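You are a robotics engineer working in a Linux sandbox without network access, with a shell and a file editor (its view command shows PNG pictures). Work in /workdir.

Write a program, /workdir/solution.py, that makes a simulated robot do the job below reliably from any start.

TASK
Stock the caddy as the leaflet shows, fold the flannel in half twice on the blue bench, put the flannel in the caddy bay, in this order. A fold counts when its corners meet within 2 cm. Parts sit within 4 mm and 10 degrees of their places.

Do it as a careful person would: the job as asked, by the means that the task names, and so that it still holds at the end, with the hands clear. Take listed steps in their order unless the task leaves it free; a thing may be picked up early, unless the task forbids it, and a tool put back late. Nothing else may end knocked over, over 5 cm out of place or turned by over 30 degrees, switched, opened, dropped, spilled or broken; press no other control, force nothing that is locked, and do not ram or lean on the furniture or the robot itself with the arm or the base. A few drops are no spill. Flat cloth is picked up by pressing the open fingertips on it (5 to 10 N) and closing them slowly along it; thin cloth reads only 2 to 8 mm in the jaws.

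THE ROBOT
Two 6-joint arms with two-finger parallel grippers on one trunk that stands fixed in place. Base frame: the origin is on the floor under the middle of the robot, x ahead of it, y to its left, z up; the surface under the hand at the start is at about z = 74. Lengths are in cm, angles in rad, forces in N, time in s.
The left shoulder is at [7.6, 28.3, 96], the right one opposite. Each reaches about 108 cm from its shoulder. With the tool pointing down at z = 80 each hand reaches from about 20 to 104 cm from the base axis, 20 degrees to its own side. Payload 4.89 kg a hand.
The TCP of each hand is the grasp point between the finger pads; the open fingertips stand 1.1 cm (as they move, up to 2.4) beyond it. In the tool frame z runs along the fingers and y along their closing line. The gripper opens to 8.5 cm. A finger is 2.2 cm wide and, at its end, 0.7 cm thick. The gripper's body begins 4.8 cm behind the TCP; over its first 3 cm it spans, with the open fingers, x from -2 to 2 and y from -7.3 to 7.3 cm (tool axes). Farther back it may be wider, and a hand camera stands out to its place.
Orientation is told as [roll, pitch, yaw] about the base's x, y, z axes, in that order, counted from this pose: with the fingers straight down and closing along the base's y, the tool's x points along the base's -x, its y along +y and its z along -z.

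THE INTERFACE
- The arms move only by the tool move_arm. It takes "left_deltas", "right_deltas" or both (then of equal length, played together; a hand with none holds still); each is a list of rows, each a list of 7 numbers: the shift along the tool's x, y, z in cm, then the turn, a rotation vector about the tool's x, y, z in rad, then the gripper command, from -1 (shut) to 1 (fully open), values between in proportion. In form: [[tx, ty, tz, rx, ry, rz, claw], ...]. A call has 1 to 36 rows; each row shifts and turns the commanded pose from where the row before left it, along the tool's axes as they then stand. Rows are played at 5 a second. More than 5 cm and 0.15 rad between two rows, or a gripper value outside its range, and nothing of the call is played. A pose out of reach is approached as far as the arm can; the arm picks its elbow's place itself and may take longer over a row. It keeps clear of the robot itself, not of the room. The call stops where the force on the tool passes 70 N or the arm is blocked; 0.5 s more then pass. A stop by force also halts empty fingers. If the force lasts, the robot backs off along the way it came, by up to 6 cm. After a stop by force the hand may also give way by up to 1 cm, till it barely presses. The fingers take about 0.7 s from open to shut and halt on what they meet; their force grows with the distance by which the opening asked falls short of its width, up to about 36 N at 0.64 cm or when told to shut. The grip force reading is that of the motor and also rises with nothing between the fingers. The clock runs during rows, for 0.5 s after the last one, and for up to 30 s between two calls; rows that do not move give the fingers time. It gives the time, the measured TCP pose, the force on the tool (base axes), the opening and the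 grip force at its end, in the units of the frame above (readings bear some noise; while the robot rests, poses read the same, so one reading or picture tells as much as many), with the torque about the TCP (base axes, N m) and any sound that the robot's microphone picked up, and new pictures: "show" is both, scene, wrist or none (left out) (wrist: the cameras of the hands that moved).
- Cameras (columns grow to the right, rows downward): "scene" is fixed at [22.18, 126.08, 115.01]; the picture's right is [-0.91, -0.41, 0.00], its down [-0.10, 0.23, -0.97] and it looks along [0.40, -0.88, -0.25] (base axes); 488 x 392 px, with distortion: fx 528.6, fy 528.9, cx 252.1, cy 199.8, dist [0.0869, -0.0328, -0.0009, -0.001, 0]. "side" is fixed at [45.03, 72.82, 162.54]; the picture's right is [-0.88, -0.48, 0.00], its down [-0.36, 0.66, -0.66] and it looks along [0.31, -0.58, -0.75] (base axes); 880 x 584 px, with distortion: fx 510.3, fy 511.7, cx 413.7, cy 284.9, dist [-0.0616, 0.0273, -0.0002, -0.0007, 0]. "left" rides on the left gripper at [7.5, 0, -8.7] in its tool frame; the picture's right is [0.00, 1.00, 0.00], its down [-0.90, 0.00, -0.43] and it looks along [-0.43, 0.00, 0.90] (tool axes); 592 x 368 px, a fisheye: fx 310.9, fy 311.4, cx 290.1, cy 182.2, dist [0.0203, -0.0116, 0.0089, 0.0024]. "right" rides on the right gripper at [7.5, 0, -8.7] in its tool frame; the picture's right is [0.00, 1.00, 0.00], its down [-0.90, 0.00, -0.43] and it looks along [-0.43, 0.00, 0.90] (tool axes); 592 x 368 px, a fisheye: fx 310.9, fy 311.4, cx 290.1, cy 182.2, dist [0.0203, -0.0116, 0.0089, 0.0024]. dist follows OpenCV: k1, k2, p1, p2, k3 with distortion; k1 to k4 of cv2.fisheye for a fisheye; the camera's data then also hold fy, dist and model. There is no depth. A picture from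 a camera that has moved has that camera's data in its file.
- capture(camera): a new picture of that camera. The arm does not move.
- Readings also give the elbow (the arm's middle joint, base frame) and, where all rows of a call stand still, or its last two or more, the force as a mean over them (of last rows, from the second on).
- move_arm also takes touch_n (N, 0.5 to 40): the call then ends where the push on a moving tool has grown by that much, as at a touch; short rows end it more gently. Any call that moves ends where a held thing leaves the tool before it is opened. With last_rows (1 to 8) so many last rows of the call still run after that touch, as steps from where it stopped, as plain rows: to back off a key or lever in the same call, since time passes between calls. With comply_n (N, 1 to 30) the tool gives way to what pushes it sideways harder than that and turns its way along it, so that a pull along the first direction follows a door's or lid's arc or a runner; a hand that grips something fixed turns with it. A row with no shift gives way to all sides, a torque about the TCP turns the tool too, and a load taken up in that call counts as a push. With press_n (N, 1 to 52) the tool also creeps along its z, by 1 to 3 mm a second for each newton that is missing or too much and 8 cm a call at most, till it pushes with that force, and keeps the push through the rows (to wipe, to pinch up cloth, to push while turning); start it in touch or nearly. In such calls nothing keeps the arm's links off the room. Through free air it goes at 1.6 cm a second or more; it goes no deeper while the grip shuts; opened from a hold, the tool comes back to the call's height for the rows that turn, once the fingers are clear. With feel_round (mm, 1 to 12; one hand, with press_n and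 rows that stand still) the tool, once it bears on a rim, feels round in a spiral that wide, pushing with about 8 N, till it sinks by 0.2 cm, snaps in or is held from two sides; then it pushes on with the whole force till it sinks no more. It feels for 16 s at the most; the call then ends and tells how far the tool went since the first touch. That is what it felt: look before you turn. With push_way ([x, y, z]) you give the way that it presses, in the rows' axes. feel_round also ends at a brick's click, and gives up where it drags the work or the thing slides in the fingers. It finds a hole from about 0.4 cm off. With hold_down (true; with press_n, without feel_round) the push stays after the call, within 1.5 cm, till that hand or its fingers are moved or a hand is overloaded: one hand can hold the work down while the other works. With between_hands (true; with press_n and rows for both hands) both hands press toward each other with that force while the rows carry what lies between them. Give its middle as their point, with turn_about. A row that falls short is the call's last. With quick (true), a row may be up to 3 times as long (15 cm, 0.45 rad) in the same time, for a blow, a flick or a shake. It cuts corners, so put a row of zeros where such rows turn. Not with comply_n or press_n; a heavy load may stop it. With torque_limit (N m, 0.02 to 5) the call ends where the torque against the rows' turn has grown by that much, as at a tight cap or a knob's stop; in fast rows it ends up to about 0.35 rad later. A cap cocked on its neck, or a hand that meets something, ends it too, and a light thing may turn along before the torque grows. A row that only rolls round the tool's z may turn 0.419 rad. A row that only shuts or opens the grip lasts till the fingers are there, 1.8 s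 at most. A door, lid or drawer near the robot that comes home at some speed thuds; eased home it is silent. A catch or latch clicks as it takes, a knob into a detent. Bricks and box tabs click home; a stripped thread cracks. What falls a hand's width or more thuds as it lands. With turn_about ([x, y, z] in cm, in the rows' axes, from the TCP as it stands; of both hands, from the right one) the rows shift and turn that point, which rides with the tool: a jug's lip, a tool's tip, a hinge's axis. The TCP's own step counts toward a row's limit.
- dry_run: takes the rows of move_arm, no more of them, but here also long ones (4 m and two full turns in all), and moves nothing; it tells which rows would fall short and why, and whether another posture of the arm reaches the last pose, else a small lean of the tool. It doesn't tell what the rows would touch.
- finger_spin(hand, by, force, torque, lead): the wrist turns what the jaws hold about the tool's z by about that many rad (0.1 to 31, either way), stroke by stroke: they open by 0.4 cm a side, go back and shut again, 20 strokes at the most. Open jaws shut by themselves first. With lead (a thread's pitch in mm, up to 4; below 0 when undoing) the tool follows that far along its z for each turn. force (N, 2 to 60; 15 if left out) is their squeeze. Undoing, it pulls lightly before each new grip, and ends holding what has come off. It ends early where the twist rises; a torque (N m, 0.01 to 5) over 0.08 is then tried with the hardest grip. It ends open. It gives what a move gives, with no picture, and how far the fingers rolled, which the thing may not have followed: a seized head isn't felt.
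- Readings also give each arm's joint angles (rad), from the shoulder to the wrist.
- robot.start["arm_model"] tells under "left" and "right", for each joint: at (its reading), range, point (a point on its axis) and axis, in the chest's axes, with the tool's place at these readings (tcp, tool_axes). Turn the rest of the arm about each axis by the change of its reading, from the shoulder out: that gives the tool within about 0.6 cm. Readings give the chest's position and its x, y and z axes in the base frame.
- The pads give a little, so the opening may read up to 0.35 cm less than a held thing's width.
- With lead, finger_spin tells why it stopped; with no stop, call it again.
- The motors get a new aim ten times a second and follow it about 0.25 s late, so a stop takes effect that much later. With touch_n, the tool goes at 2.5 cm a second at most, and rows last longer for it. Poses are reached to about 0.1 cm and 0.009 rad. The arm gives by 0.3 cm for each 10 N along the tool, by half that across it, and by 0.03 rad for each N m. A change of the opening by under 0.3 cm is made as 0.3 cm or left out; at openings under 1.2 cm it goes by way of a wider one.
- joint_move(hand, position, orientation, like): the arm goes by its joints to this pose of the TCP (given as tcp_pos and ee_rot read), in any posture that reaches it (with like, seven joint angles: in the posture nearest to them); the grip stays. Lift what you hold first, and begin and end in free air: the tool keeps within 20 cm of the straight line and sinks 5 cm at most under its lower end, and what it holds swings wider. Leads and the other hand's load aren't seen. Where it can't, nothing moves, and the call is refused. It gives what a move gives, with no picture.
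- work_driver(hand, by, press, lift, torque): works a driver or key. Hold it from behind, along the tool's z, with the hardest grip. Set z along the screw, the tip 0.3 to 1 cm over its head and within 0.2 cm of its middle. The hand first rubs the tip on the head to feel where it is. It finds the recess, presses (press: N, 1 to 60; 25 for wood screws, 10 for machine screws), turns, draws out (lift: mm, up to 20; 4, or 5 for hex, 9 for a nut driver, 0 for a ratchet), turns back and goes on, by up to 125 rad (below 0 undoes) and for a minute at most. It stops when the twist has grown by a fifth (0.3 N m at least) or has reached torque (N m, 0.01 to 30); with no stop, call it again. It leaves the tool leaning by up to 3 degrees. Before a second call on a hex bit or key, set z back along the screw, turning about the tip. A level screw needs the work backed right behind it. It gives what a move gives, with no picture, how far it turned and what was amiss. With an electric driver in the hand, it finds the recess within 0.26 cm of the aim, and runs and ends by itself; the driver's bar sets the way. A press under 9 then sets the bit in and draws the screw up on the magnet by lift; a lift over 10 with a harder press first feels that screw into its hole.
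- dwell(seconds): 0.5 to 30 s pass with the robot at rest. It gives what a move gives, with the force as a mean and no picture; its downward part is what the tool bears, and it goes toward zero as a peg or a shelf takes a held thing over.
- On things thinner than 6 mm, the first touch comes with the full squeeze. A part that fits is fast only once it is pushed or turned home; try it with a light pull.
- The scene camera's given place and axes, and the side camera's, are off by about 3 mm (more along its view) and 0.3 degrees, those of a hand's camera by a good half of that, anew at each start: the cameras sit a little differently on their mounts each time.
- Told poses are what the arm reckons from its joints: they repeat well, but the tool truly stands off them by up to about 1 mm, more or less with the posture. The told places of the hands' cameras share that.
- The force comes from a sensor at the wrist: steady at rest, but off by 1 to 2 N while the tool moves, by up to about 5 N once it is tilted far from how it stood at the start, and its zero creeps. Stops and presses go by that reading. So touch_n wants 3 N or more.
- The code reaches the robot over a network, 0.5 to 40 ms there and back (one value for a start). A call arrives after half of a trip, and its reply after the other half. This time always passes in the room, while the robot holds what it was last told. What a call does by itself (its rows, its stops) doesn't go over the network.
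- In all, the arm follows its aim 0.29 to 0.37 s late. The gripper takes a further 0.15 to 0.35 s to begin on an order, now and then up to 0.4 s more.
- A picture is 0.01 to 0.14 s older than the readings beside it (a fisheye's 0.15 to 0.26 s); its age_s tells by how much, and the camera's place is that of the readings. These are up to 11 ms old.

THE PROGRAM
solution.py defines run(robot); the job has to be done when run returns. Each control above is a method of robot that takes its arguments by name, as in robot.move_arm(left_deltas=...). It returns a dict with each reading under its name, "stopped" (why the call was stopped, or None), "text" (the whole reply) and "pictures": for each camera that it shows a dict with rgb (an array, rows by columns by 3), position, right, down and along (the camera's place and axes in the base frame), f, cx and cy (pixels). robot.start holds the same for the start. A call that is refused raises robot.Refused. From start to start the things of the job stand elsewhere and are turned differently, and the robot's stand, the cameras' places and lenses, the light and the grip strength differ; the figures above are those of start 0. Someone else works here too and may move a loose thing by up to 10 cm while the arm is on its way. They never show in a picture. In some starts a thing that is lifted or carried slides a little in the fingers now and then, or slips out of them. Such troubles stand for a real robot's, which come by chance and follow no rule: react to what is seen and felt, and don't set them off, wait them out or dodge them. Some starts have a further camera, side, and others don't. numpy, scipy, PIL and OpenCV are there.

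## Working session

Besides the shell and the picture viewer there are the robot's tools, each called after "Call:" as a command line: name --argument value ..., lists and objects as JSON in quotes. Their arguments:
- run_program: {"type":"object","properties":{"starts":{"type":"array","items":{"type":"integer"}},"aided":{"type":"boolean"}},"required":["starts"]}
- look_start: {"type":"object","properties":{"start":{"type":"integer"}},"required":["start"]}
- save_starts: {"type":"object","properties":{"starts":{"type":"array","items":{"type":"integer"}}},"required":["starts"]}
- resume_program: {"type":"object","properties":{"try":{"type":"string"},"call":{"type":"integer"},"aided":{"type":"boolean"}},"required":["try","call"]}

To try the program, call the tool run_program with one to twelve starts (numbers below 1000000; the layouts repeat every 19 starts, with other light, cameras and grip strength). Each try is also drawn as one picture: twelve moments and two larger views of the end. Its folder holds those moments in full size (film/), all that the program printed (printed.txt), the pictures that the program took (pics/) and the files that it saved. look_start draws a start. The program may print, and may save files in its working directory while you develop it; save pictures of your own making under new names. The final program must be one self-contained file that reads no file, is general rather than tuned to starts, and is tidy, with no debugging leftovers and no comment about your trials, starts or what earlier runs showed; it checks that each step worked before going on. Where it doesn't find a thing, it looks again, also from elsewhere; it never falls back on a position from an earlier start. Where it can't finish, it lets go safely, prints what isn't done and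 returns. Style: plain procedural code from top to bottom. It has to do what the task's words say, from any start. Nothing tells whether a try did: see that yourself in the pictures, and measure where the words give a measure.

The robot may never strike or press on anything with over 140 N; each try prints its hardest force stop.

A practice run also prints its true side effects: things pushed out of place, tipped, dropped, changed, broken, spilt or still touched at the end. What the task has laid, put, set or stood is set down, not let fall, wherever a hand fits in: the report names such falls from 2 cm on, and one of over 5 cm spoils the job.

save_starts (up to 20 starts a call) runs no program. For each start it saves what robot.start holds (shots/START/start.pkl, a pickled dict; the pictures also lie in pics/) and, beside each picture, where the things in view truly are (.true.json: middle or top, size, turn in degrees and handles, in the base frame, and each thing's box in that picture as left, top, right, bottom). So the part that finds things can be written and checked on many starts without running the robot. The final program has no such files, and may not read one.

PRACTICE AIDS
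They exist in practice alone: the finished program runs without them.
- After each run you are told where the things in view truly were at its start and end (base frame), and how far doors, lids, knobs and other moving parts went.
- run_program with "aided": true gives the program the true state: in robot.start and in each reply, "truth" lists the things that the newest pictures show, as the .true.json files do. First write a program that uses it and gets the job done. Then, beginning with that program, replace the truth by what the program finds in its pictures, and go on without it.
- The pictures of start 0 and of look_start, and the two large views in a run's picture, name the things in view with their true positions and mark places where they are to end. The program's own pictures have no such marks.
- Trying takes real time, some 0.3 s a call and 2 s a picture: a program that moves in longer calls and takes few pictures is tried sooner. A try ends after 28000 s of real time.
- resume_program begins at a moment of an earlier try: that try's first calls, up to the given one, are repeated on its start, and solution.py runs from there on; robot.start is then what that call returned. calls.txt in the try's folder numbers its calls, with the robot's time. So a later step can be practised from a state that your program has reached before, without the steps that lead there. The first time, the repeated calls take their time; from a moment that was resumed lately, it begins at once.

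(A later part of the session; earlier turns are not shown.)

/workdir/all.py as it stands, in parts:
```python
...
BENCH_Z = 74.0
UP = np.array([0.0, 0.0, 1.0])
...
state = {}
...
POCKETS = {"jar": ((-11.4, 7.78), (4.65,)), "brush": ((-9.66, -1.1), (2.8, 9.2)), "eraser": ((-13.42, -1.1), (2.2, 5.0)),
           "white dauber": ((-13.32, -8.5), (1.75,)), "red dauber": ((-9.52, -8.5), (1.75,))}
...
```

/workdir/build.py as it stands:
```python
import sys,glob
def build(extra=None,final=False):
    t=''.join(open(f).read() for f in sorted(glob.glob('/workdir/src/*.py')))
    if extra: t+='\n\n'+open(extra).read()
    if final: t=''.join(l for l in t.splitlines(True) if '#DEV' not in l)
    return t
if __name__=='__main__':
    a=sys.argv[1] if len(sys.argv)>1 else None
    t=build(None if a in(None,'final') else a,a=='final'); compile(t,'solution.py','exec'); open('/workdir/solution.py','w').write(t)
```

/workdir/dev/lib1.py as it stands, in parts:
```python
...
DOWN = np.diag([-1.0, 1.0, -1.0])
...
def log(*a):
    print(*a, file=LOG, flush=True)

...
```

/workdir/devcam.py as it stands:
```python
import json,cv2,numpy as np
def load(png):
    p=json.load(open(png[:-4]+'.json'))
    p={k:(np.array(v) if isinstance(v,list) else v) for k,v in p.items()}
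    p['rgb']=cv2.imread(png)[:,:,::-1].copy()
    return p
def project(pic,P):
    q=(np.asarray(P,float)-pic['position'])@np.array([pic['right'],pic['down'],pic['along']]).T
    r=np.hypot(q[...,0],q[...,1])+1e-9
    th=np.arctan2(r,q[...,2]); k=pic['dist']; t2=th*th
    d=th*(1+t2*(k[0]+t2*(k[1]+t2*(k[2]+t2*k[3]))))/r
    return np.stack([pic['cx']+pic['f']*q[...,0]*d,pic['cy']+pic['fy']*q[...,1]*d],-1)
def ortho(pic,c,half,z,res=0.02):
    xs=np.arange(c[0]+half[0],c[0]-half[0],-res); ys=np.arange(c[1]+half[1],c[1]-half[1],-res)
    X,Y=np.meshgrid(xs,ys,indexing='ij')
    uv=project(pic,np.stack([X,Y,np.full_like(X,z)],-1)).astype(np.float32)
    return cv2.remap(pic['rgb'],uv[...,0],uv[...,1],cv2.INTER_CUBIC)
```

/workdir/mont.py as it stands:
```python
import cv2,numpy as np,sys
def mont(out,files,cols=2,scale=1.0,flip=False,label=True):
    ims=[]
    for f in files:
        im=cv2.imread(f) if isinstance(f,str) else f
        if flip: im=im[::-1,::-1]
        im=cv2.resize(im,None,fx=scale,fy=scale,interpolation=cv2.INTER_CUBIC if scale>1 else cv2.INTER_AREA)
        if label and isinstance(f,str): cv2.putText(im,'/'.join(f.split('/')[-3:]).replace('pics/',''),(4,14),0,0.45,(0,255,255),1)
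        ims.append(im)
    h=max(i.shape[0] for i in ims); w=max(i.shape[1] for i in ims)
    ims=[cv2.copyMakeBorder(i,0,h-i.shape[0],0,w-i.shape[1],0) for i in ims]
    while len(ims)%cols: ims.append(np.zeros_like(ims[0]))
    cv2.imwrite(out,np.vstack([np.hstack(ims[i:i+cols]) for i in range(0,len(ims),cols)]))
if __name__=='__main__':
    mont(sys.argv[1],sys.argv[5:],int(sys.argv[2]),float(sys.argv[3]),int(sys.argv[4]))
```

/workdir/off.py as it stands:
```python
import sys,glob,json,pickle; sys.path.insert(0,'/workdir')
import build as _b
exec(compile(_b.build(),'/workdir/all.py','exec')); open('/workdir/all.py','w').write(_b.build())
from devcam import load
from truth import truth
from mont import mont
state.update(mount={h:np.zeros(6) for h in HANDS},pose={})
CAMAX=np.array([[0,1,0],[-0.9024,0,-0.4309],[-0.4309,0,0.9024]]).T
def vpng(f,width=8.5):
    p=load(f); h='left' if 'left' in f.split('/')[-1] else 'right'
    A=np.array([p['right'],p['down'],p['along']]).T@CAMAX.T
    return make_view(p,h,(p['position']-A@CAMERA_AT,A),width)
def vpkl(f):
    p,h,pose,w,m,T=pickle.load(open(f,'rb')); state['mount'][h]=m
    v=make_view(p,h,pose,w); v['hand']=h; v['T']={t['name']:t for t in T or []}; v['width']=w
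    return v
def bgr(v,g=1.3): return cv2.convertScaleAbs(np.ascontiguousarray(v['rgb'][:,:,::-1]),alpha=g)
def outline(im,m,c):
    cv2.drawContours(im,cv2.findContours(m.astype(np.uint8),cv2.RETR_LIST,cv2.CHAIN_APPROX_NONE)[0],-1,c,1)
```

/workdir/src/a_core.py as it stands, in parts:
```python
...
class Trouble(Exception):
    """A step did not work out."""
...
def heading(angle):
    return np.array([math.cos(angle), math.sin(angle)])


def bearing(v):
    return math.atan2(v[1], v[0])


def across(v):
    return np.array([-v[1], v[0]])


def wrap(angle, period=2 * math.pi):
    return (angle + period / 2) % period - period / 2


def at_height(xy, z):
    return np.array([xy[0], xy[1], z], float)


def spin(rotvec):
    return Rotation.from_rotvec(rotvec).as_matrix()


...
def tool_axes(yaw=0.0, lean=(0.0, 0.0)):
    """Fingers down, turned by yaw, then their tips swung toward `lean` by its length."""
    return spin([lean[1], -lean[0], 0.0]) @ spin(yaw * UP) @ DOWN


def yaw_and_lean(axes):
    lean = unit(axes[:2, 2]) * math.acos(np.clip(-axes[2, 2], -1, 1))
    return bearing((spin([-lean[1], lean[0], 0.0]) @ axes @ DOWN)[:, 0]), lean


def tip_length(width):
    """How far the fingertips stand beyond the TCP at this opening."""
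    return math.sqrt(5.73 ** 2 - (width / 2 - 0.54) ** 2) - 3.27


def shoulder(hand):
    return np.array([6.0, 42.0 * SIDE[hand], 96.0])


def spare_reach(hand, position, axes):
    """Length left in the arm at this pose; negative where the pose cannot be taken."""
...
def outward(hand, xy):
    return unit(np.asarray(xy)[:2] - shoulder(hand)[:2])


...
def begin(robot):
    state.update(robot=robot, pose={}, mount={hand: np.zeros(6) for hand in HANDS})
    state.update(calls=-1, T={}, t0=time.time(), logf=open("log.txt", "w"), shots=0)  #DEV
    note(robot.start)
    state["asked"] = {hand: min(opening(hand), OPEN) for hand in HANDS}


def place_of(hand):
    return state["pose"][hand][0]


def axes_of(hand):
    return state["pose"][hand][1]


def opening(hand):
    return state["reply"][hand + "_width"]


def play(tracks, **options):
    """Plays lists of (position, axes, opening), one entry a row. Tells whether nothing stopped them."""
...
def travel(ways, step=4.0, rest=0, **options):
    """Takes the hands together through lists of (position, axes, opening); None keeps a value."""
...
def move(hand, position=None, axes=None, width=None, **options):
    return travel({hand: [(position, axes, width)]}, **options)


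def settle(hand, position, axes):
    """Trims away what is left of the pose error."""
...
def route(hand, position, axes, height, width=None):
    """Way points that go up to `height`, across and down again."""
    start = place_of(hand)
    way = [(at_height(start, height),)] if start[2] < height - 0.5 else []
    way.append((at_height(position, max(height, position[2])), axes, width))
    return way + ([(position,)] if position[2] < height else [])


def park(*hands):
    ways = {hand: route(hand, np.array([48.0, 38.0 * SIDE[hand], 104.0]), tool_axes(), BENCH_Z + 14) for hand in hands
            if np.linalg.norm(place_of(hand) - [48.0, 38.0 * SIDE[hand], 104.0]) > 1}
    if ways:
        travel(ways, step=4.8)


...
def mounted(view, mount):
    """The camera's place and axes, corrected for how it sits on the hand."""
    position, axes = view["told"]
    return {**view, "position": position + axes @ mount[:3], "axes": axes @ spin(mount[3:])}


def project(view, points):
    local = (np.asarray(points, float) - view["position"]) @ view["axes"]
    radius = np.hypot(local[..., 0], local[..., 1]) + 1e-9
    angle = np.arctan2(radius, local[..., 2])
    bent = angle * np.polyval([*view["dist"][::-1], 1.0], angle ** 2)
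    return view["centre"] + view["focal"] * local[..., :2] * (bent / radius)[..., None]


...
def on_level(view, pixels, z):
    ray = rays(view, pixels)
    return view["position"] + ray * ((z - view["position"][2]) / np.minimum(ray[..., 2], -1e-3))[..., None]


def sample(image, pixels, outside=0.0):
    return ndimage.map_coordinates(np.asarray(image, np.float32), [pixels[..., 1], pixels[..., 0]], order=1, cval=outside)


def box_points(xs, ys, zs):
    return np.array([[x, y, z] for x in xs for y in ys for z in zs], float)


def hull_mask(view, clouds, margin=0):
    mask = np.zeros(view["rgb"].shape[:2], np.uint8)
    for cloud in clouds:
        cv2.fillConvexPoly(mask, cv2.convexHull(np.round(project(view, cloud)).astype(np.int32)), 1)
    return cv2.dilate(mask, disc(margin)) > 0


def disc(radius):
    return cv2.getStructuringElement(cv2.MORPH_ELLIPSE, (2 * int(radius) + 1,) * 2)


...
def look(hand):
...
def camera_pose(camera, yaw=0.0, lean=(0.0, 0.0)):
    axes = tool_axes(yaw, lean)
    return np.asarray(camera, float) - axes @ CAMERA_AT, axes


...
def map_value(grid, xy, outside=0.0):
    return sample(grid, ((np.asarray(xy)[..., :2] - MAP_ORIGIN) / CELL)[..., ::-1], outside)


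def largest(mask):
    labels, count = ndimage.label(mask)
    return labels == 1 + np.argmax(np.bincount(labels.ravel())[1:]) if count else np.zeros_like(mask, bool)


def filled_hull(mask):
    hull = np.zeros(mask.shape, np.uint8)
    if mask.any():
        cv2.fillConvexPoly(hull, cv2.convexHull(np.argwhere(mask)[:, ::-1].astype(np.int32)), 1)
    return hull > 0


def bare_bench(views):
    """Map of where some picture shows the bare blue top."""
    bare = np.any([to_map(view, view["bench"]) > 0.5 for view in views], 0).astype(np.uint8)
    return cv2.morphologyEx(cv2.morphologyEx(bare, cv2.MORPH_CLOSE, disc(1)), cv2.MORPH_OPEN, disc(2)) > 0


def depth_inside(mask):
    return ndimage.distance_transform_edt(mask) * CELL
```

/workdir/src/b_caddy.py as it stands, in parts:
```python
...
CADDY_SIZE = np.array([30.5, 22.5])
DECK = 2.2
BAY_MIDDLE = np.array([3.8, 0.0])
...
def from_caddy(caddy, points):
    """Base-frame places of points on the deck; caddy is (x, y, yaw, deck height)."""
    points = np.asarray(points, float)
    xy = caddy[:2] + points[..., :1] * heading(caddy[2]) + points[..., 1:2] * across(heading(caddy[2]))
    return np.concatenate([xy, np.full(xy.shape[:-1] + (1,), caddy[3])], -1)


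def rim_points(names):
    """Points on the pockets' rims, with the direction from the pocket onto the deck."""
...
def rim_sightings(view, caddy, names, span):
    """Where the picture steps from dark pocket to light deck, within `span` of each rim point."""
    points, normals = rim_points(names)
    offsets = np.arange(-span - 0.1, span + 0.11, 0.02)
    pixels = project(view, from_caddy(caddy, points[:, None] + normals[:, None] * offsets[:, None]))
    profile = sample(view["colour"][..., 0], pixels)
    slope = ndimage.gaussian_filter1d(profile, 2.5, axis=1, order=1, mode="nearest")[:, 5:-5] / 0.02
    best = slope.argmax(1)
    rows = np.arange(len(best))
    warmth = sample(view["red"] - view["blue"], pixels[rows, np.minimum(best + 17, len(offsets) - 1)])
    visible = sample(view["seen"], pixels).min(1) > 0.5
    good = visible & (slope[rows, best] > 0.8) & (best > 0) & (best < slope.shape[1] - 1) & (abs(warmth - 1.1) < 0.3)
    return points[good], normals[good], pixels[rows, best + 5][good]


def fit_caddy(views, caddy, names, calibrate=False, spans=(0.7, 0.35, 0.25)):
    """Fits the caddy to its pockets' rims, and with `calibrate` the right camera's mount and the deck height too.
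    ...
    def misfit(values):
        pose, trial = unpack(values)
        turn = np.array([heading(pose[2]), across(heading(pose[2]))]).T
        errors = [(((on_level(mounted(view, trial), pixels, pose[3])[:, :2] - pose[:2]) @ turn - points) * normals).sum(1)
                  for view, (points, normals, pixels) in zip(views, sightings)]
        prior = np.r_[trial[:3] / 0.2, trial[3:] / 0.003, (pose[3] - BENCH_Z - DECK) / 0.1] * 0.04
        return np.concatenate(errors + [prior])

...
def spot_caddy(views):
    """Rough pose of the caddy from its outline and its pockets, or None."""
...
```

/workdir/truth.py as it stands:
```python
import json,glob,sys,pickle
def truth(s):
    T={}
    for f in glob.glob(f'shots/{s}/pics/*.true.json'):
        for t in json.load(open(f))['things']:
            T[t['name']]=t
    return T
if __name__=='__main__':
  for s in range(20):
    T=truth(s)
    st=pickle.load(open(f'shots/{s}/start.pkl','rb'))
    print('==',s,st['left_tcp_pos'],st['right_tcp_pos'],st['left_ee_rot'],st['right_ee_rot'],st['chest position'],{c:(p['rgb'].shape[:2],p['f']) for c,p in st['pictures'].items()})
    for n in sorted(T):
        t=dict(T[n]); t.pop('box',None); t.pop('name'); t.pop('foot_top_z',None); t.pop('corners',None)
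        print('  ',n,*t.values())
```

View /workdir/v/a.png

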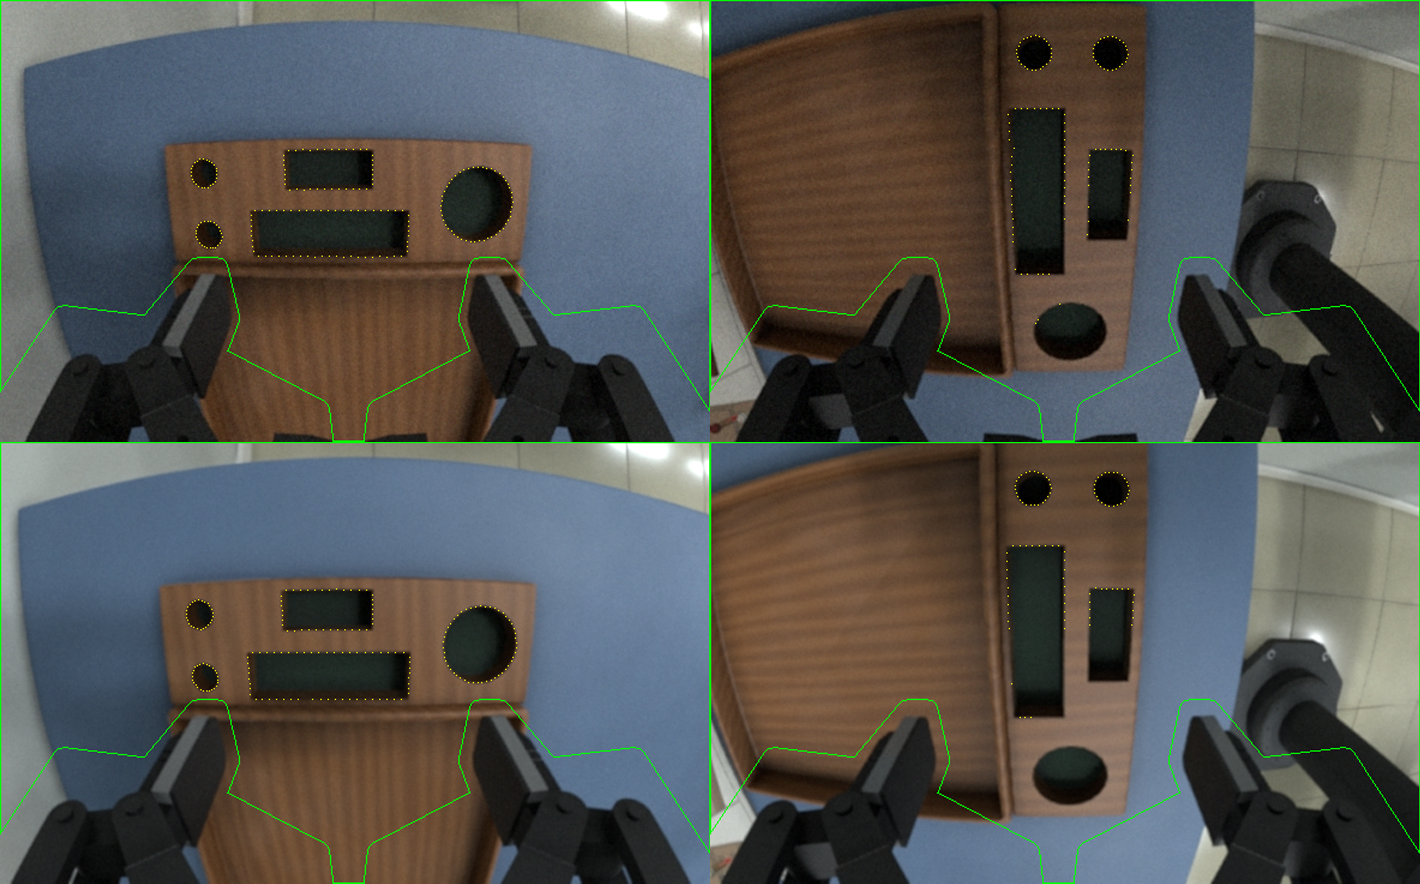

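```bash
cd /workdir; cat > t2.py <<'E'
from off import *
from scipy.sparse import lil_matrix
np.set_printoptions(precision=3)
names=list(POCKETS); data=[]; X0=[]
for s in range(12):
    state['mount']['right']=np.zeros(6)
    T=truth(s); tc=np.array(T['caddy bay']['top'][:2])-[3.8,0]
    f=sorted(glob.glob(f'runs/003_start{s}/pics/*right.png'))
    V=[vpng(x) for x in f[3:7]]
    c2,m,n=fit_caddy(V[:3],np.r_[tc,0,76.2],POCKETS,True)
    X0.append(np.r_[c2[:3],m])
    for vi,v in enumerate(V):
        cc=fit_caddy([v],c2,POCKETS)[0] if 0 else c2
        for k,nm in enumerate(names):
            p,nn,px=rim_sightings(mounted(v,m),cc,[nm],0.35)
            if s==1: print(vi,nm,len(p),len(rim_points([nm])[0]),end='; ')
            if len(p): data.append((s,vi,k,v,p,nn,px,tc))
print()
def res(x,split=False):
    g=x[:21]; out=[]
    for s,vi,k,v,p,nn,px,tc in data:
        y=x[21+9*s:30+9*s]; turn=np.array([heading(y[2]),across(heading(y[2]))]).T
        q=(on_level(mounted(v,y[3:]),px,76.2+g[20])[:,:2]-y[:2])@turn
        d=g[4*k:4*k+4]
        size=np.abs(nn)@d[2:4]/2 if len(POCKETS[names[k]][1])==2 else d[2]/2
        out.append(((q-p-d[:2])*nn).sum(1)-size)
    if split: return out
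    Y=x[21:].reshape(-1,9)
    tcs=np.array([[d[7] for d in data if d[0]==s][0] for s in range(12)])
    return np.concatenate(out+[(Y[:,3:6]/.2).ravel()*.15,(Y[:,6:]/.003).ravel()*.15,((Y[:,:2]-tcs)/.1).ravel()*.05,Y[:,2]*50,g*.01])
r=least_squares(res,np.r_[np.zeros(21),np.concatenate(X0)],loss='cauchy',f_scale=.06,x_scale='jac',max_nfev=12)
for k,n in enumerate(names): print(n,np.array(POCKETS[n][0])+r.x[4*k:4*k+2],np.array(POCKETS[n][1])+r.x[4*k+2:4*k+4])
print('deck',r.x[20]); Y=r.x[21:].reshape(-1,9)
for s in range(12): print(Y[s,:2]-[d[7] for d in data if d[0]==s][0],Y[s,3:]*[1,1,1,57,57,57])
o=res(r.x,True)
for vi in range(4):
    for nv in ([1,0],[-1,0],[0,1],[0,-1]):
        e=np.concatenate([a[(d[5]@nv)>.9] for a,d in zip(o,data) if d[1]==vi and d[0] not in(4,6)]); print(vi,nv,len(e),np.percentile(e,[10,50,90]),end=' | ')
    print()
E
python3 t2.py
```

```text
0 jar 49 49; 0 brush 58 58; 0 eraser 38 38; 0 white dauber 26 26; 0 red dauber 26 26; 1 jar 3 49; 1 brush 44 58; 1 eraser 22 38; 1 white dauber 26 26; 1 red dauber 26 26; 2 jar 49 49; 2 brush 57 58; 2 eraser 38 38; 2 white dauber 26 26; 2 red dauber 26 26; 3 jar 49 49; 3 brush 56 58; 3 eraser 38 38; 3 white dauber 26 26; 3 red dauber 26 26; 
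jar [-11.517   7.771] [4.585 4.65 ]
brush [-9.715 -1.096] [2.838 9.32 ]
eraser [-13.507  -1.103] [2.251 5.028]
white dauber [-13.408  -8.575] [1.713 1.75 ]
red dauber [-9.618 -8.573] [1.712 1.75 ]
deck 0.12655083499284997
[0.167 0.101] [-0.004 -0.238 -0.092 -0.276 -0.055  0.049]
[-0.072 -0.047] [ 0.021 -0.117 -0.336 -0.011 -0.106 -0.04 ]
[ 0.142 -0.004] [ 0.003  0.003  0.165 -0.301  0.225 -0.238]
[0.194 0.048] [ 0.123 -0.091 -0.3   -0.18  -0.066 -0.011]
[ 0.13  -0.059] [-0.047  0.026 -0.042 -0.115  0.29   0.008]
[-0.077  0.076] [ 0.241  0.202  0.103 -0.158 -0.048 -0.182]
[-0.14 -0.11] [ 0.016  0.154 -0.052 -0.017  0.019  0.144]
[-0.051 -0.038] [-0.198  0.056 -0.166 -0.166  0.247  0.054]
[ 0.071 -0.128] [ 0.028  0.017  0.253  0.103 -0.055 -0.003]
[0.004 0.044] [-0.08   0.002 -0.199  0.038  0.02   0.171]
[-0.038  0.03 ] [ 0.039  0.027  0.017 -0.085  0.212  0.009]
[-0.048  0.036] [ 0.112  0.055 -0.052 -0.275  0.062 -0.018]
0 [1, 0] 452 [-0.02   0.005  0.025] | 0 [-1, 0] 460 [-0.014  0.006  0.023] | 0 [0, 1] 300 [-0.023  0.001  0.027] | 0 [0, -1] 300 [-0.015  0.01   0.028] | 
1 [1, 0] 262 [-0.029  0.004  0.024] | 1 [-1, 0] 238 [-0.031  0.002  0.025] | 1 [0, 1] 105 [-0.017  0.011  0.029] | 1 [0, -1] 232 [-0.018  0.002  0.012] | 
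2 [1, 0] 458 [-0.024  0.001  0.018] | 2 [-1, 0] 470 [-0.028 -0.006  0.015] | 2 [0, 1] 300 [-0.023  0.004  0.021] | 2 [0, -1] 300 [-0.024 -0.001  0.023] | 
3 [1, 0] 324 [-0.048 -0.006  0.023] | 3 [-1, 0] 438 [-0.041 -0.004  0.028] | 3 [0, 1] 264 [-0.039 -0.004  0.03 ] | 3 [0, -1] 235 [-0.051 -0.013  0.024] | 
```

```bash
cd /workdir; python3 - <<'E'
import re
t=open('src/b_caddy.py').read()
t=t.replace('DECK = 2.2','DECK = 2.3')
t=re.sub(r'POCKETS = \{.*?\}\n','''POCKETS = {"jar": ((-11.52, 7.77), (4.6,)), "brush": ((-9.71, -1.1), (2.84, 9.3)),
           "eraser": ((-13.51, -1.1), (2.25, 5.03)),
           "white dauber": ((-13.41, -8.57), (1.72,)), "red dauber": ((-9.61, -8.57), (1.72,))}
''',t,flags=re.S)
t=t.replace('(abs(warmth - 1.1) < 0.3)','(abs(warmth - 1.0) < 0.45)').replace('DECK) / 0.1] * 0.04','DECK) / 0.05] * 0.12')
open('src/b_caddy.py','w').write(t)
E
cat > src/c_parts.py <<'E'
# ---------------------------------------------------------------- finding the parts

def rings(*levels):
    return np.array([[*radius * heading(angle), z] for radius, z in levels
                     for angle in np.linspace(0, 2 * math.pi, 24, endpoint=False)])


def slab(length, width, low, high, bevel=0.0):
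    sizes = np.array([length, width, high - low]) / 2
    cuts = [sizes - bevel * (1 - axis) for axis in np.eye(3)]
    return np.vstack([box_points(*[(-half, half) for half in cut]) for cut in cuts]) + UP * (low + high) / 2


# Ranges of log red/green, log blue/green and log brightness, relative to the bench.
COLOURS = {"gold": ((0.2, 0.56), (-3.0, -0.75), (-1.2, 2.0)), "label": ((0.12, 0.6), (-0.48, -0.15), (-2.5, 0.7)),
           "wood": ((0.24, 0.46), (-0.6, -0.33), (-1.6, 0.5)), "bristle": ((0.13, 0.4), (-0.39, -0.15), (-3.0, -0.3)),
           "rubber": ((0.17, 0.33), (-0.6, -0.39), (-0.9, 1.2)), "white": ((0.11, 0.27), (-0.35, -0.17), (-0.2, 1.3)),
           "red": ((0.62, 2.0), (-0.56, -0.05), (-1.8, 0.3)), "flannel": ((0.56, 1.3), (-2.5, -0.68), (-3.0, 1.0))}
HANDLE = ("wood", rings((0.75, -2.95), (0.75, 1.45)))
HEAD = rings((1.2, 1.45), (1.2, 2.45), (0.7, 2.95))
UPRIGHT = np.eye(3)
UPSIDE_DOWN = spin([math.pi, 0, 0])
ON_SIDE = spin([math.pi / 2, 0, 0])
ON_END = spin([0, math.pi / 2, 0])
LYING = spin([0, math.pi / 2 - 0.1, 0])

# Convex pieces about the middle of the upright part, the telling colour first, and the ways that it can rest.
PARTS = {
    "jar": ([("gold", rings((2.2, 1.2), (2.2, 2.3))), ("label", rings((2.15, -2.3), (2.15, 1.2)))],
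            [UPRIGHT, ON_END, UPSIDE_DOWN]),
    "brush": ([("bristle", slab(8.2, 2.3, -0.2, 1.9, 0.1)), ("wood", slab(9.0, 2.6, -1.9, -0.2, 0.25))],
              [UPRIGHT, ON_SIDE, UPSIDE_DOWN, ON_END]),
    "eraser": ([("rubber", slab(4.8, 2.0, -1.7, 1.7, 0.05))], [UPRIGHT, ON_SIDE, ON_END]),
    "white dauber": ([("white", HEAD), HANDLE], [UPRIGHT, LYING, UPSIDE_DOWN]),
    "red dauber": ([("red", HEAD), HANDLE], [UPRIGHT, LYING, UPSIDE_DOWN])}
ROUND = ("jar", "white dauber", "red dauber")


def coloured(view, name):
    ranges = zip((view["red"], view["blue"], view["light"]), COLOURS[name])
    return np.all([(low < value) & (value < high) for value, (low, high) in ranges], 0) & view["seen"]


def clouds_of(name, middle, axes):
    return [middle + points @ axes.T for _, points in PARTS[name][0]]


def half_height(name, axes):
    """From the part's middle down to its lowest point."""
    return -np.vstack(clouds_of(name, 0, axes))[:, 2].min()


def evidence_for(view, name):
    """Images of what is not bench, of the part's telling colour, and of where each of the two can be trusted."""
    if name not in view:
        warm = view["colour"][..., 0] - view["colour"][..., 2]
        solid = np.clip(warm / np.maximum(cv2.dilate(warm, disc(3)), 0.3 * np.exp(view["light"]) + 0.05), 0, 1)
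        solid[view["red"] - view["blue"] > 0.6] = np.maximum(solid, 0.6)[view["red"] - view["blue"] > 0.6]
        own = [coloured(view, colour) for colour, _ in PARTS[name][0]]
        foreign = ((solid > 0.6) & ~np.any(own, 0)).astype(np.uint8)
        foreign = cv2.dilate(cv2.morphologyEx(foreign, cv2.MORPH_OPEN, disc(2)), disc(2)) > 0
        view[name] = (solid, cv2.GaussianBlur(own[0].astype(np.float32), (0, 0), 1), view["seen"] & ~foreign, view["seen"])
    return view[name]


def coverage(view, cloud, pixels, softness):
    corners = cv2.convexHull(project(view, cloud).astype(np.float32))[:, 0]
    sides = np.roll(corners, -1, 0) - corners
    normals = sides[:, ::-1] * [1, -1] / (np.linalg.norm(sides, axis=1, keepdims=True) + 1e-6)
    beyond = (pixels @ normals.T - (corners * normals).sum(1)).max(1)
    return 0.5 - 0.5 * np.tanh(beyond / softness)


def fit_part(view, name, pose_of, values, prior=None, rounds=2, steps=8):
    """Tunes the values behind pose_of(values) = (middle, axes) to the picture. Gives them and the match, up to 1."""
    solid, telling, trusted, seen = evidence_for(view, name)

    def drawn(trial):
        clouds = clouds_of(name, *pose_of(trial))
        covers = [coverage(view, cloud, pixels, 0.9 + 0.4 * stride) for cloud in clouds]
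        nearest = np.argmin([np.linalg.norm(cloud.mean(0) - view["position"]) for cloud in clouds])
        return np.max(covers, 0), covers[0] * (1 - covers[nearest]) if nearest else covers[0]

    def misfit(trial):
        whole, key = drawn(trial)
        errors = np.r_[(whole - solid[cells]) * trusted[cells], 0.4 * (key - telling[cells]) * seen[cells]]
        return errors if prior is None else np.r_[errors, prior(trial)]

    values = np.array(values, float)
    for _ in range(rounds):
        near = hull_mask(view, clouds_of(name, *pose_of(values)), 10)
        stride = 1 + int(math.sqrt(near.sum() / 2500))
        cells = tuple(stride * index for index in np.nonzero(near[::stride, ::stride]))
        pixels = np.stack(cells[::-1], 1).astype(np.float32)
        if len(pixels) < 50:
            return values, 0.0
        for _ in range(steps):
            errors = misfit(values)
            slopes = np.array([(misfit(values + nudge) - errors) / 0.01 for nudge in 0.01 * np.eye(len(values))])
            change = np.linalg.solve(slopes @ slopes.T + np.eye(len(values)), -slopes @ errors)
            values += np.clip(change, -0.5, 0.5)
            if np.abs(change).max() < 0.005:
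                break
    whole, key = drawn(values)
    rim = ndimage.binary_dilation(hull_mask(view, clouds_of(name, *pose_of(values))), iterations=6)[cells] * seen[cells]
    shape = np.abs(whole - solid[cells]) * trusted[cells] + whole * ~trusted[cells]
    wrong = (shape * rim).sum() / (whole.sum() + 1) + 0.5 * (np.abs(key - telling[cells]) * rim).sum() / (key.sum() + 0.2 * whole.sum() + 1)
    return values, 1 - wrong - 0.5 * (whole * ~seen[cells]).sum() / (whole.sum() + 1)


def fit_resting(view, name, rest, xy, yaw, **options):
    height = BENCH_Z + half_height(name, rest)

    def pose_of(values):
        return at_height(values, height), spin(values[2] / 3 * UP) @ rest

    values, match = fit_part(view, name, pose_of, [*xy, 3 * yaw], prior=lambda trial: [trial[2] - 3 * yaw], **options)
    middle, axes = pose_of(values)
    return {"name": name, "middle": middle, "axes": axes, "rest": rest, "yaw": values[2] / 3, "match": match}


def spot_part(view, name, allowed):
    """The best match of the part resting on the bench within the map `allowed`, or None."""
    pieces, rests = PARTS[name]
    labels, count = ndimage.label(cv2.morphologyEx(coloured(view, pieces[0][0]).astype(np.uint8), cv2.MORPH_OPEN, disc(1)))
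    guesses = []
    for label in range(1, count + 1):
        pixels = np.argwhere(labels == label)[:, ::-1]
        points = on_level(view, pixels, BENCH_Z + 3)
        area = len(pixels) * (np.linalg.norm(points.mean(0) - view["position"]) / view["focal"][0]) ** 2
        if not 1.2 < area < 50 or map_value(allowed, points.mean(0)[None])[0] < 0.5:
            continue
        for rest in rests:
            key = rest @ pieces[0][1].mean(0)
            seat = on_level(view, pixels.mean(0), BENCH_Z + half_height(name, rest) + key[2])
            turns = 1 if name in ROUND and abs(rest[2, 2]) > 0.9 else 6 if name == "eraser" or abs(rest[2, 2]) > 0.9 else 12
            for yaw in np.arange(turns) * math.pi / 6:
                guesses.append(fit_resting(view, name, rest, (seat - spin(yaw * UP) @ key)[:2], yaw, rounds=1, steps=0))
    guesses.sort(key=lambda part: -part["match"])
    short = [part for rest in rests for part in [guess for guess in guesses if guess["rest"] is rest][:3]]
    fits = [fit_resting(view, name, part["rest"], part["middle"][:2], part["yaw"]) for part in short]
    best = max(fits, key=lambda part: part["match"] + 0.04 * (part["rest"] is UPRIGHT), default=None)
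    return best if best and best["match"] > 0.0 else None


E
cat > t3.py <<'E'
from off import *
import collections
NM={'jar':'cream jar','brush':'welt brush','eraser':'suede eraser','white dauber':'white dauber','red dauber':'red dauber'}
ims=[]; R=collections.defaultdict(list); t=time.time()
for s in range(12):
    T=truth(s); fs=sorted(glob.glob(f'runs/003_start{s}/pics/*left.png'))[1:]
    ov=vpng(fs[0]); ov2=vpng(sorted(glob.glob(f'runs/003_start{s}/pics/*right.png'))[1])
    top=filled_hull(largest(bare_bench([ov,ov2])))
    for k,n in enumerate(PARTS):
        tt=T[NM[n]]
        for tag,v in (('far',ov),('near',vpng(fs[1+k]))):
            p=spot_part(v,n,top)
            if p is None: print(s,n,tag,'none'); continue
            e=p['middle']-tt['centre']; ey=np.degrees(wrap(p['yaw']-np.radians(tt['yaw']),np.pi)) if n not in ROUND else 0
            up=p['rest'] is UPRIGHT
            R[n,tag].append([*e[:2],ey,p['match']])
            if not up or np.hypot(*e[:2])>0.6 or p['match']<0.55: print(s,n,tag,up,e,round(ey),round(p['match'],2))
            if tag=='near' and s in(0,1,5,7,8,10):
                im=cv2.resize(bgr(v,1.5),None,fx=3,fy=3,interpolation=cv2.INTER_CUBIC)
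                for c in clouds_of(n,p['middle'],p['axes']): cv2.polylines(im,[cv2.convexHull((project(v,c)*3+1).astype(np.int32))],True,(0,255,0),1)
                r=240 if n=='brush' else 150
                ims.append(cv2.resize(cv2.getRectSubPix(im,(2*r,2*r),tuple(project(v,p['middle'])*3)),(240,240),interpolation=cv2.INTER_AREA))
print(time.time()-t)
for k,v in R.items(): print(k,np.median(v,0),np.std(v,0),np.min(v,0)[3].round(2))
mont('v/a.png',ims[:20],5)
E
python3 t3.py
```

```text
3 eraser far True [-0.37  0.49  0.  ] -1 0.43
4 jar far True [-0.13  0.28  0.  ] 0 0.38
4 brush far True [-0.12  0.09  0.  ] 0 0.51
6 white dauber far none
7 eraser far False [-0.33  0.53  0.7 ] 1 0.4
9 red dauber far True [-0.33 -0.67  0.05] 0 0.73
11 red dauber far True [-0.08 -0.48  0.05] 0 0.22
34.25600743293762
('jar', 'far') [-0.15 -0.07  0.    0.76] [0.21 0.23 0.   0.11] 0.38
('jar', 'near') [-0.06 -0.05  0.    0.87] [0.14 0.17 0.   0.02] 0.84
('brush', 'far') [-0.16 -0.14  0.15  0.63] [0.19 0.2  0.42 0.04] 0.51
('brush', 'near') [-0.06 -0.1   0.29  0.68] [0.16 0.18 0.36 0.02] 0.65
('eraser', 'far') [-0.23 -0.1  -0.31  0.7 ] [0.23 0.32 1.1  0.12] 0.4
('eraser', 'near') [-0.06 -0.03  0.43  0.86] [0.17 0.16 0.6  0.09] 0.56
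('white dauber', 'far') [-0.19 -0.07  0.    0.72] [0.18 0.22 0.   0.06] 0.61
('white dauber', 'near') [-0.08 -0.05  0.    0.85] [0.14 0.15 0.   0.04] 0.75
('red dauber', 'far') [-0.14 -0.12  0.    0.73] [0.17 0.28 0.   0.14] 0.22
('red dauber', 'near') [-0.05 -0.03  0.    0.83] [0.15 0.16 0.   0.05] 0.7
```

View /workdir/v/a.png

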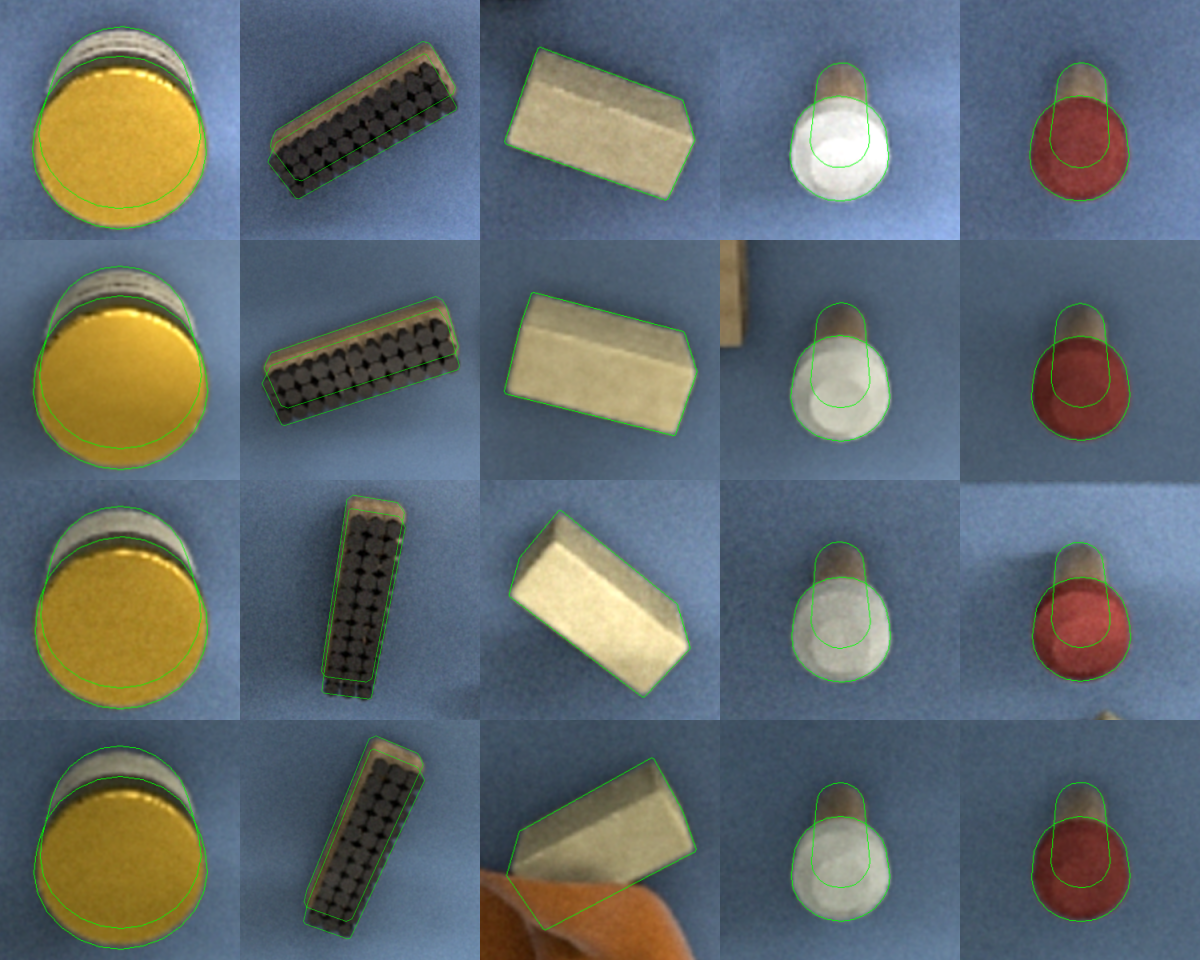

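```bash
cd /workdir; cat > src/d_stock.py <<'E'
# ---------------------------------------------------------------- looking round

def survey():
    """Pictures of the whole bench from both hands. Keeps the maps of its top and of its bare part."""
    views = []
    for x, y, z in ((56.0, 27.0, 126.0), (72.0, 21.0, 120.0)):
        travel({hand: route(hand, *camera_pose([x, y * SIDE[hand], z]), BENCH_Z + 16, OPEN) for hand in HANDS}, step=4.8, rest=1)
        views += [look(hand) for hand in HANDS]
    state["bare"] = bare_bench(views)
    state["top"] = filled_hull(largest(state["bare"]))
    if state["top"].sum() * CELL ** 2 < 2000:
        raise Trouble("the blue bench is not in sight")
    return views


def view_from_above(hand, xy, distance, yaw=None):
    """A picture with the fingers pointing at this place on the bench from that far."""
    away = outward(hand, xy)
    for lean in (0.0, 0.15, 0.3, 0.45, 0.6, 0.75):
        axes = tool_axes(bearing(away) if yaw is None else yaw, lean * away)
        position = at_height(xy, BENCH_Z) - distance * axes[:, 2]
        if spare_reach(hand, position, axes) > 1:
            travel({hand: route(hand, position, axes, min(position[2], BENCH_Z + 16), OPEN)}, step=4.8, rest=1)
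            return look(hand)
    raise Trouble("a place on the bench is out of reach")


def nearer_hand(xy):
    """The right hand where it reaches well, since it serves the caddy; else the hand that is nearer."""
    spare = {hand: spare_reach(hand, at_height(xy, BENCH_Z + 14), tool_axes()) for hand in HANDS}
    return "right" if spare["right"] > min(2.0, spare["left"]) else "left"


def measure_caddy(views):
    """Finds the caddy, and calibrates the right camera on its pockets by turning the hand above them."""
    caddy = spot_caddy(views)
    if caddy is None:
        raise Trouble("the caddy is not in sight")
    park("left")
    close = []
    for turn, lean, height in ((-1.3, 0.0, 9.0), (0.0, 0.0, 19.0), (0.0, 0.0, 9.0), (1.55, 0.0, 9.0)):
        yaw = wrap(caddy[2] + turn, 2 * math.pi)
        position = from_caddy(caddy, (-11.5, 0.0)) + at_height(2.5 * heading(yaw), height)
        if spare_reach("right", position, tool_axes(yaw)) > 0:
            travel({"right": route("right", position, tool_axes(yaw), position[2], OPEN)}, step=4.8, rest=3)
            close.append(look("right"))
    caddy = fit_caddy(close, caddy, POCKETS, spans=(1.0, 0.6))[0]
    caddy, mount, agreeing = fit_caddy(close, caddy, POCKETS, calibrate=True)
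    log("caddy", caddy, mount * [1, 1, 1, 57, 57, 57], agreeing, state["T"].get("caddy bay"))  #DEV
    if agreeing < 60:
        raise Trouble("the caddy's pockets are not clear in the pictures")
    state["caddy"], state["mount"]["right"] = caddy, mount


def caddy_map(margin):
    local = (MAP_XY - state["caddy"][:2]) @ np.array([heading(state["caddy"][2]), across(heading(state["caddy"][2]))]).T
    return (np.abs(local) < CADDY_SIZE / 2 + margin).all(-1)


def spot_parts(views, names):
    """Notes where the pictures show these parts on the bench."""
    allowed = cv2.dilate(state["top"].astype(np.uint8), disc(8)) > 0
    for name in names:
        found = [part for part in (spot_part(view, name, allowed & ~caddy_map(0.0)) for view in views) if part]
        state["spotted"][name] = [part["middle"][:2] for part in sorted(found, key=lambda part: -part["match"])]
        log("spotted", name, [(p["middle"], round(p["match"], 2)) for p in found])  #DEV


def find_part(name):
    """Looks closely at the part where it was last seen, else seeks it anew. Gives the hand, the part and the picture."""
    allowed = (cv2.dilate(state["top"].astype(np.uint8), disc(8)) > 0) & ~caddy_map(0.0)
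    for _ in range(3):
        while state["spotted"][name]:
            xy = state["spotted"][name].pop(0)
            hand = nearer_hand(xy)
            park(OTHER[hand])
            view = view_from_above(hand, xy, 16.0)
            part = spot_part(view, name, allowed)
            log("close", name, part and (part["middle"], round(part["match"], 2), part["rest"][2]))  #DEV
            if part and part["match"] > 0.4:
                state["spotted"][name] = [part["middle"][:2]]
                if np.linalg.norm(part["middle"][:2] - xy) < 3:
                    return hand, part, view
        spot_parts(survey(), [name])
    raise Trouble(f"the {name} is not in sight")


# ---------------------------------------------------------------- handling the parts

# How far below the top the fingertips take an upright part, and the widths that the jaws meet along its x and y.
GRIPS = {"jar": (2.0, 4.4, 4.4), "brush": (1.1, None, 2.3), "eraser": (1.2, 4.8, 2.0),
         "white dauber": (2.0, 2.4, 2.4), "red dauber": (2.0, 2.4, 2.4)}
CARRY = 8.0


def clearance(view, part, points):
    """The least room round these points, from what the picture shows besides the part and the bench."""
    key = ("room", part["name"])
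    if key not in view:
        pixels = np.stack(np.mgrid[:view["rgb"].shape[0], :view["rgb"].shape[1]][::-1], -1)
        beyond = map_value(depth_inside(state["top"]), on_level(view, pixels, BENCH_Z)) < 0.7
        free = view["bench"] | beyond | ~view["seen"] | hull_mask(view, clouds_of(part["name"], part["middle"], part["axes"]), 5)
        free = cv2.morphologyEx(free.astype(np.uint8), cv2.MORPH_CLOSE, disc(2)) > 0
        view[key] = ndimage.distance_transform_edt(free) - ndimage.distance_transform_edt(~free)
    room = sample(view[key], project(view, points), 50.0)
    return (room * np.linalg.norm(points - view["position"], axis=1) / view["focal"][0]).min()


def upright_grips(part):
    """Ways to take an upright part from above, as (yaw of the tool, width, fit for the caddy)."""
    _, lengthwise, crosswise = GRIPS[part["name"]]
    if part["name"] in ROUND:
        return [(yaw, crosswise, True) for yaw in np.radians(np.arange(-120, 121, 15))]
    grips = [(wrap(part["yaw"] + turn), crosswise, lengthwise is None) for turn in (0, math.pi)]
    return grips + [(wrap(part["yaw"] + turn), lengthwise, True) for turn in (-math.pi / 2, math.pi / 2) if lengthwise]


def grip_pose(part, axes, width, depth):
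    top = part["middle"] + UP * half_height(part["name"], part["axes"])
    return top - UP * depth - axes[:, 2] * tip_length(width)


def choose_grip(hand, part, view):
    """The grip with the most room for the fingers, as (yaw, lean, width, spare opening, fit for the caddy)."""
    best = (-math.inf, None)
    for yaw, width, final in upright_grips(part):
        along = heading(yaw) * np.sign(heading(yaw) @ outward(hand, part["middle"]))
        for lean, spare in ((lean, spare) for lean in (0.0, 0.15, 0.3, 0.45) for spare in (2.0, 1.2)):
            axes = tool_axes(yaw, lean * along)
            position = grip_pose(part, axes, width, GRIPS[part["name"]][0])
            if min(spare_reach(hand, position + UP * rise, axes) for rise in (0, CARRY)) < 0.3:
                continue
            half = (width + spare) / 2
            fingers = box_points((-1.1, 0, 1.1), (-half - 0.9, -half, half, half + 0.9), (2.3, 1.0))
            room = min(clearance(view, part, position + fingers @ axes.T), 0.5)
            handy = final and hand == "right" and lean == 0
            score = 3 * room + 1.2 * handy + 0.2 * spare - 3 * lean - 0.15 * abs(yaw - 0.2) + 0.5 * (final and not handy) * (width < 3)
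            if score > best[0]:
                best = (score, (yaw, lean * along, width, spare, handy))
    log("grip", best)  #DEV
    if best[1] is None:
        raise Trouble(f"the {part['name']} is out of reach")
    return best[1]


def pick_part(hand, part, grip):
    """Takes the part and lifts it. Gives how it sits in the hand."""
    name, (yaw, lean, width, spare, _) = part["name"], grip
    depth = GRIPS[name][0]
    axes = tool_axes(yaw, lean)
    above = grip_pose(part, axes, width, depth) + UP * (depth + 3.5)
    travel({hand: route(hand, above, axes, BENCH_Z + 12, OPEN)}, rest=2)
    seen = fit_resting(look(hand), name, part["rest"], part["middle"][:2], part["yaw"], rounds=3)
    log("pregrasp", name, seen["middle"], round(seen["yaw"], 3), round(seen["match"], 2), "first", part["middle"], round(part["yaw"], 3))  #DEV
    if seen["match"] < 0.35 or np.linalg.norm(seen["middle"] - part["middle"]) > 1.0:
        raise Trouble(f"the {name} is not where it was")
    if name not in ROUND:
        axes = tool_axes(yaw + seen["yaw"] - part["yaw"], lean)
    position = grip_pose(seen, axes, width, depth)
    move(hand, position + UP * (depth + 1.0), axes, width + spare, rest=1)
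    if not move(hand, position, axes, step=0.5, touch_n=6.0):
        move(hand, above)
        raise Trouble(f"the fingers met something beside the {name}")
    settle(hand, position, axes)
    position, axes = state["pose"][hand]
    play({hand: [(position, axes, opened) for opened in (width + spare / 2, width + 0.1, width - 0.4, 0.0, 0.0)]})
    offset = axes.T @ (seen["middle"] - position) * [1, 0, 1]
    tilt = math.atan2(-axes[2, 0], -axes[2, 2])
    held = {"name": name, "width": opening(hand), "middle": offset, "lean": tilt,
            "turn": round(wrap(seen["yaw"] - yaw) / (math.pi / 2)) * math.pi / 2}
    if abs(opening(hand) - width + 0.1) > 0.5:
        move(hand, width=width + spare)
        move(hand, above)
        raise Trouble(f"the grip on the {name} failed")
    look(hand)  #DEV
    move(hand, position + UP * CARRY, step=2.5, rest=1)
    log("held", held)  #DEV
    look(hand)  #DEV
    return held


def carrying_pose(held, foot, yaw):
    """The tool's pose that stands the held part upright on the point `foot`."""
    axes = spin(yaw * UP) @ spin([0, held["lean"], 0]) @ DOWN
    return foot + UP * half_height(held["name"], UPRIGHT) - axes @ held["middle"], axes


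def check_held(hand, held):
    if abs(opening(hand) - held["width"]) > 0.5:
        raise Trouble(f"the {held['name']} slipped out of the fingers")


def let_go(hand, held, spare):
    position, axes = state["pose"][hand]
    play({hand: [(position, axes, held["width"] + share * spare) for share in (0.5, 1.0, 1.0)]})
    move(hand, position + UP * 3.5, step=1.2)


def free_spot():
    """A bare place on the bench that both hands reach."""
    room = np.minimum(depth_inside(state["bare"] & state["top"] & ~caddy_map(1.0)), 10.0)
    far = np.max([np.linalg.norm(MAP_XY - shoulder(hand)[:2], axis=-1) for hand in HANDS], 0)
    score = room - 0.05 * far - 5 * np.maximum(far - 87, 0)
    return MAP_XY[np.unravel_index(score.argmax(), score.shape)]


def set_down(hand, held, xy):
    """Stands the held part on the bench, turned as the caddy wants it."""
    yaw = wrap(state["caddy"][2] + math.pi / 2 - held["turn"] - yaw_and_lean(axes_of(hand))[0], math.pi) + yaw_and_lean(axes_of(hand))[0]
    yaw = 0.0 if held["name"] in ROUND else wrap(yaw, math.pi) if abs(yaw) > 2.0 else yaw
    position, axes = carrying_pose(held, at_height(xy, BENCH_Z), yaw)
    state["spotted"][held["name"]] = [xy]
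    travel({hand: [(position + UP * CARRY, axes), (position + UP * 1.2,)]}, step=3.0, rest=1)
    check_held(hand, held)
    look(hand)  #DEV
    move(hand, position - UP * 0.5, axes, step=0.25, touch_n=3.0)
    log("set down at", place_of(hand) - position)  #DEV
    let_go(hand, held, 2.0)


def insert(held, empty):
    """Sets the held part into its pocket."""
    name, caddy = held["name"], state["caddy"]
    turn = 0.0 if name in ROUND else wrap(math.pi / 2 - held["turn"] - 0.1, math.pi) + 0.1
    if abs(turn) > 1 and yaw_and_lean(axes_of("right"))[0] < caddy[2]:
        turn = -abs(turn)
    position, axes = carrying_pose(held, from_caddy(caddy, POCKETS[name][0]), caddy[2] + turn)
    watch = position + at_height(4.5 * heading(caddy[2] + turn), 5.5)
    travel({"right": [(at_height(watch, max(watch[2], place_of("right")[2])), axes), (watch,)]}, step=3.0, rest=3)
    check_held("right", held)
    view = look("right")
    view["seen"] &= ~hull_mask(view, clouds_of(name, place_of("right") + axes @ held["middle"], spin((caddy[2] + turn + held["turn"]) * UP)), 12)
    caddy, _, agreeing = fit_caddy([view], caddy, empty)
    log("caddy again", caddy - state["caddy"], agreeing)  #DEV
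    if agreeing < 15:
        raise Trouble("the caddy is not where it was")
    position, axes = carrying_pose(held, from_caddy(caddy, POCKETS[name][0]), caddy[2] + turn)
    travel({"right": [(position + UP * 5.5, axes), (position + UP * 0.6,)]}, step=2.0, rest=1)
    look("right")  #DEV
    offsets = [np.zeros(2)] + [radius * heading(angle) for radius, count in ((0.16, 6), (0.32, 12))
                               for angle in np.linspace(0, 2 * math.pi, count, endpoint=False)]
    for offset in offsets:
        aim = position + at_height(offset, 0.0)
        move("right", aim + UP * 0.4, axes, step=0.5)
        settle("right", aim + UP * 0.4, axes)
        move("right", aim - UP * 2.4, axes, step=0.2, touch_n=4.0)
        sunk = position[2] - place_of("right")[2]
        log("insert", name, offset, "sunk", round(sunk, 2))  #DEV
        check_held("right", held)
        if sunk > 1.0:
            let_go("right", held, 0.9)
            look("right")  #DEV
            return
    raise Trouble(f"the {name} does not go into its pocket")


def stock(name, empty):
    for _ in range(6):
        try:
            hand, part, view = find_part(name)
            grip = choose_grip(hand, part, view)
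            held = pick_part(hand, part, grip)
            if not grip[-1]:
                set_down(hand, held, free_spot())
                continue
            insert(held, empty)
            return
        except Trouble as trouble:
            log("TROUBLE", trouble)  #DEV
            print(trouble)
            look(hand); state["robot"].capture(camera="scene")  #DEV
            move(hand, at_height(place_of(hand), BENCH_Z + 16))
    raise Trouble(f"the {name} is not in the caddy")


def stock_caddy():
    views = survey()
    measure_caddy(views)
    state["spotted"] = {}
    spot_parts(views, PARTS)
    names = list(PARTS)
    for index, name in enumerate(names):
        stock(name, names[index:])


E
cat > dev/m1.py <<'E'
def run(robot):
    begin(robot)
    try:
        stock_caddy()
    except Trouble as t:
        print('END', t)
    view_from_above('right', from_caddy(state['caddy'], (-9, 0))[:2], 18, 0.0)
    park('right')
E
python3 build.py dev/m1.py
```

```text
(no output)
```

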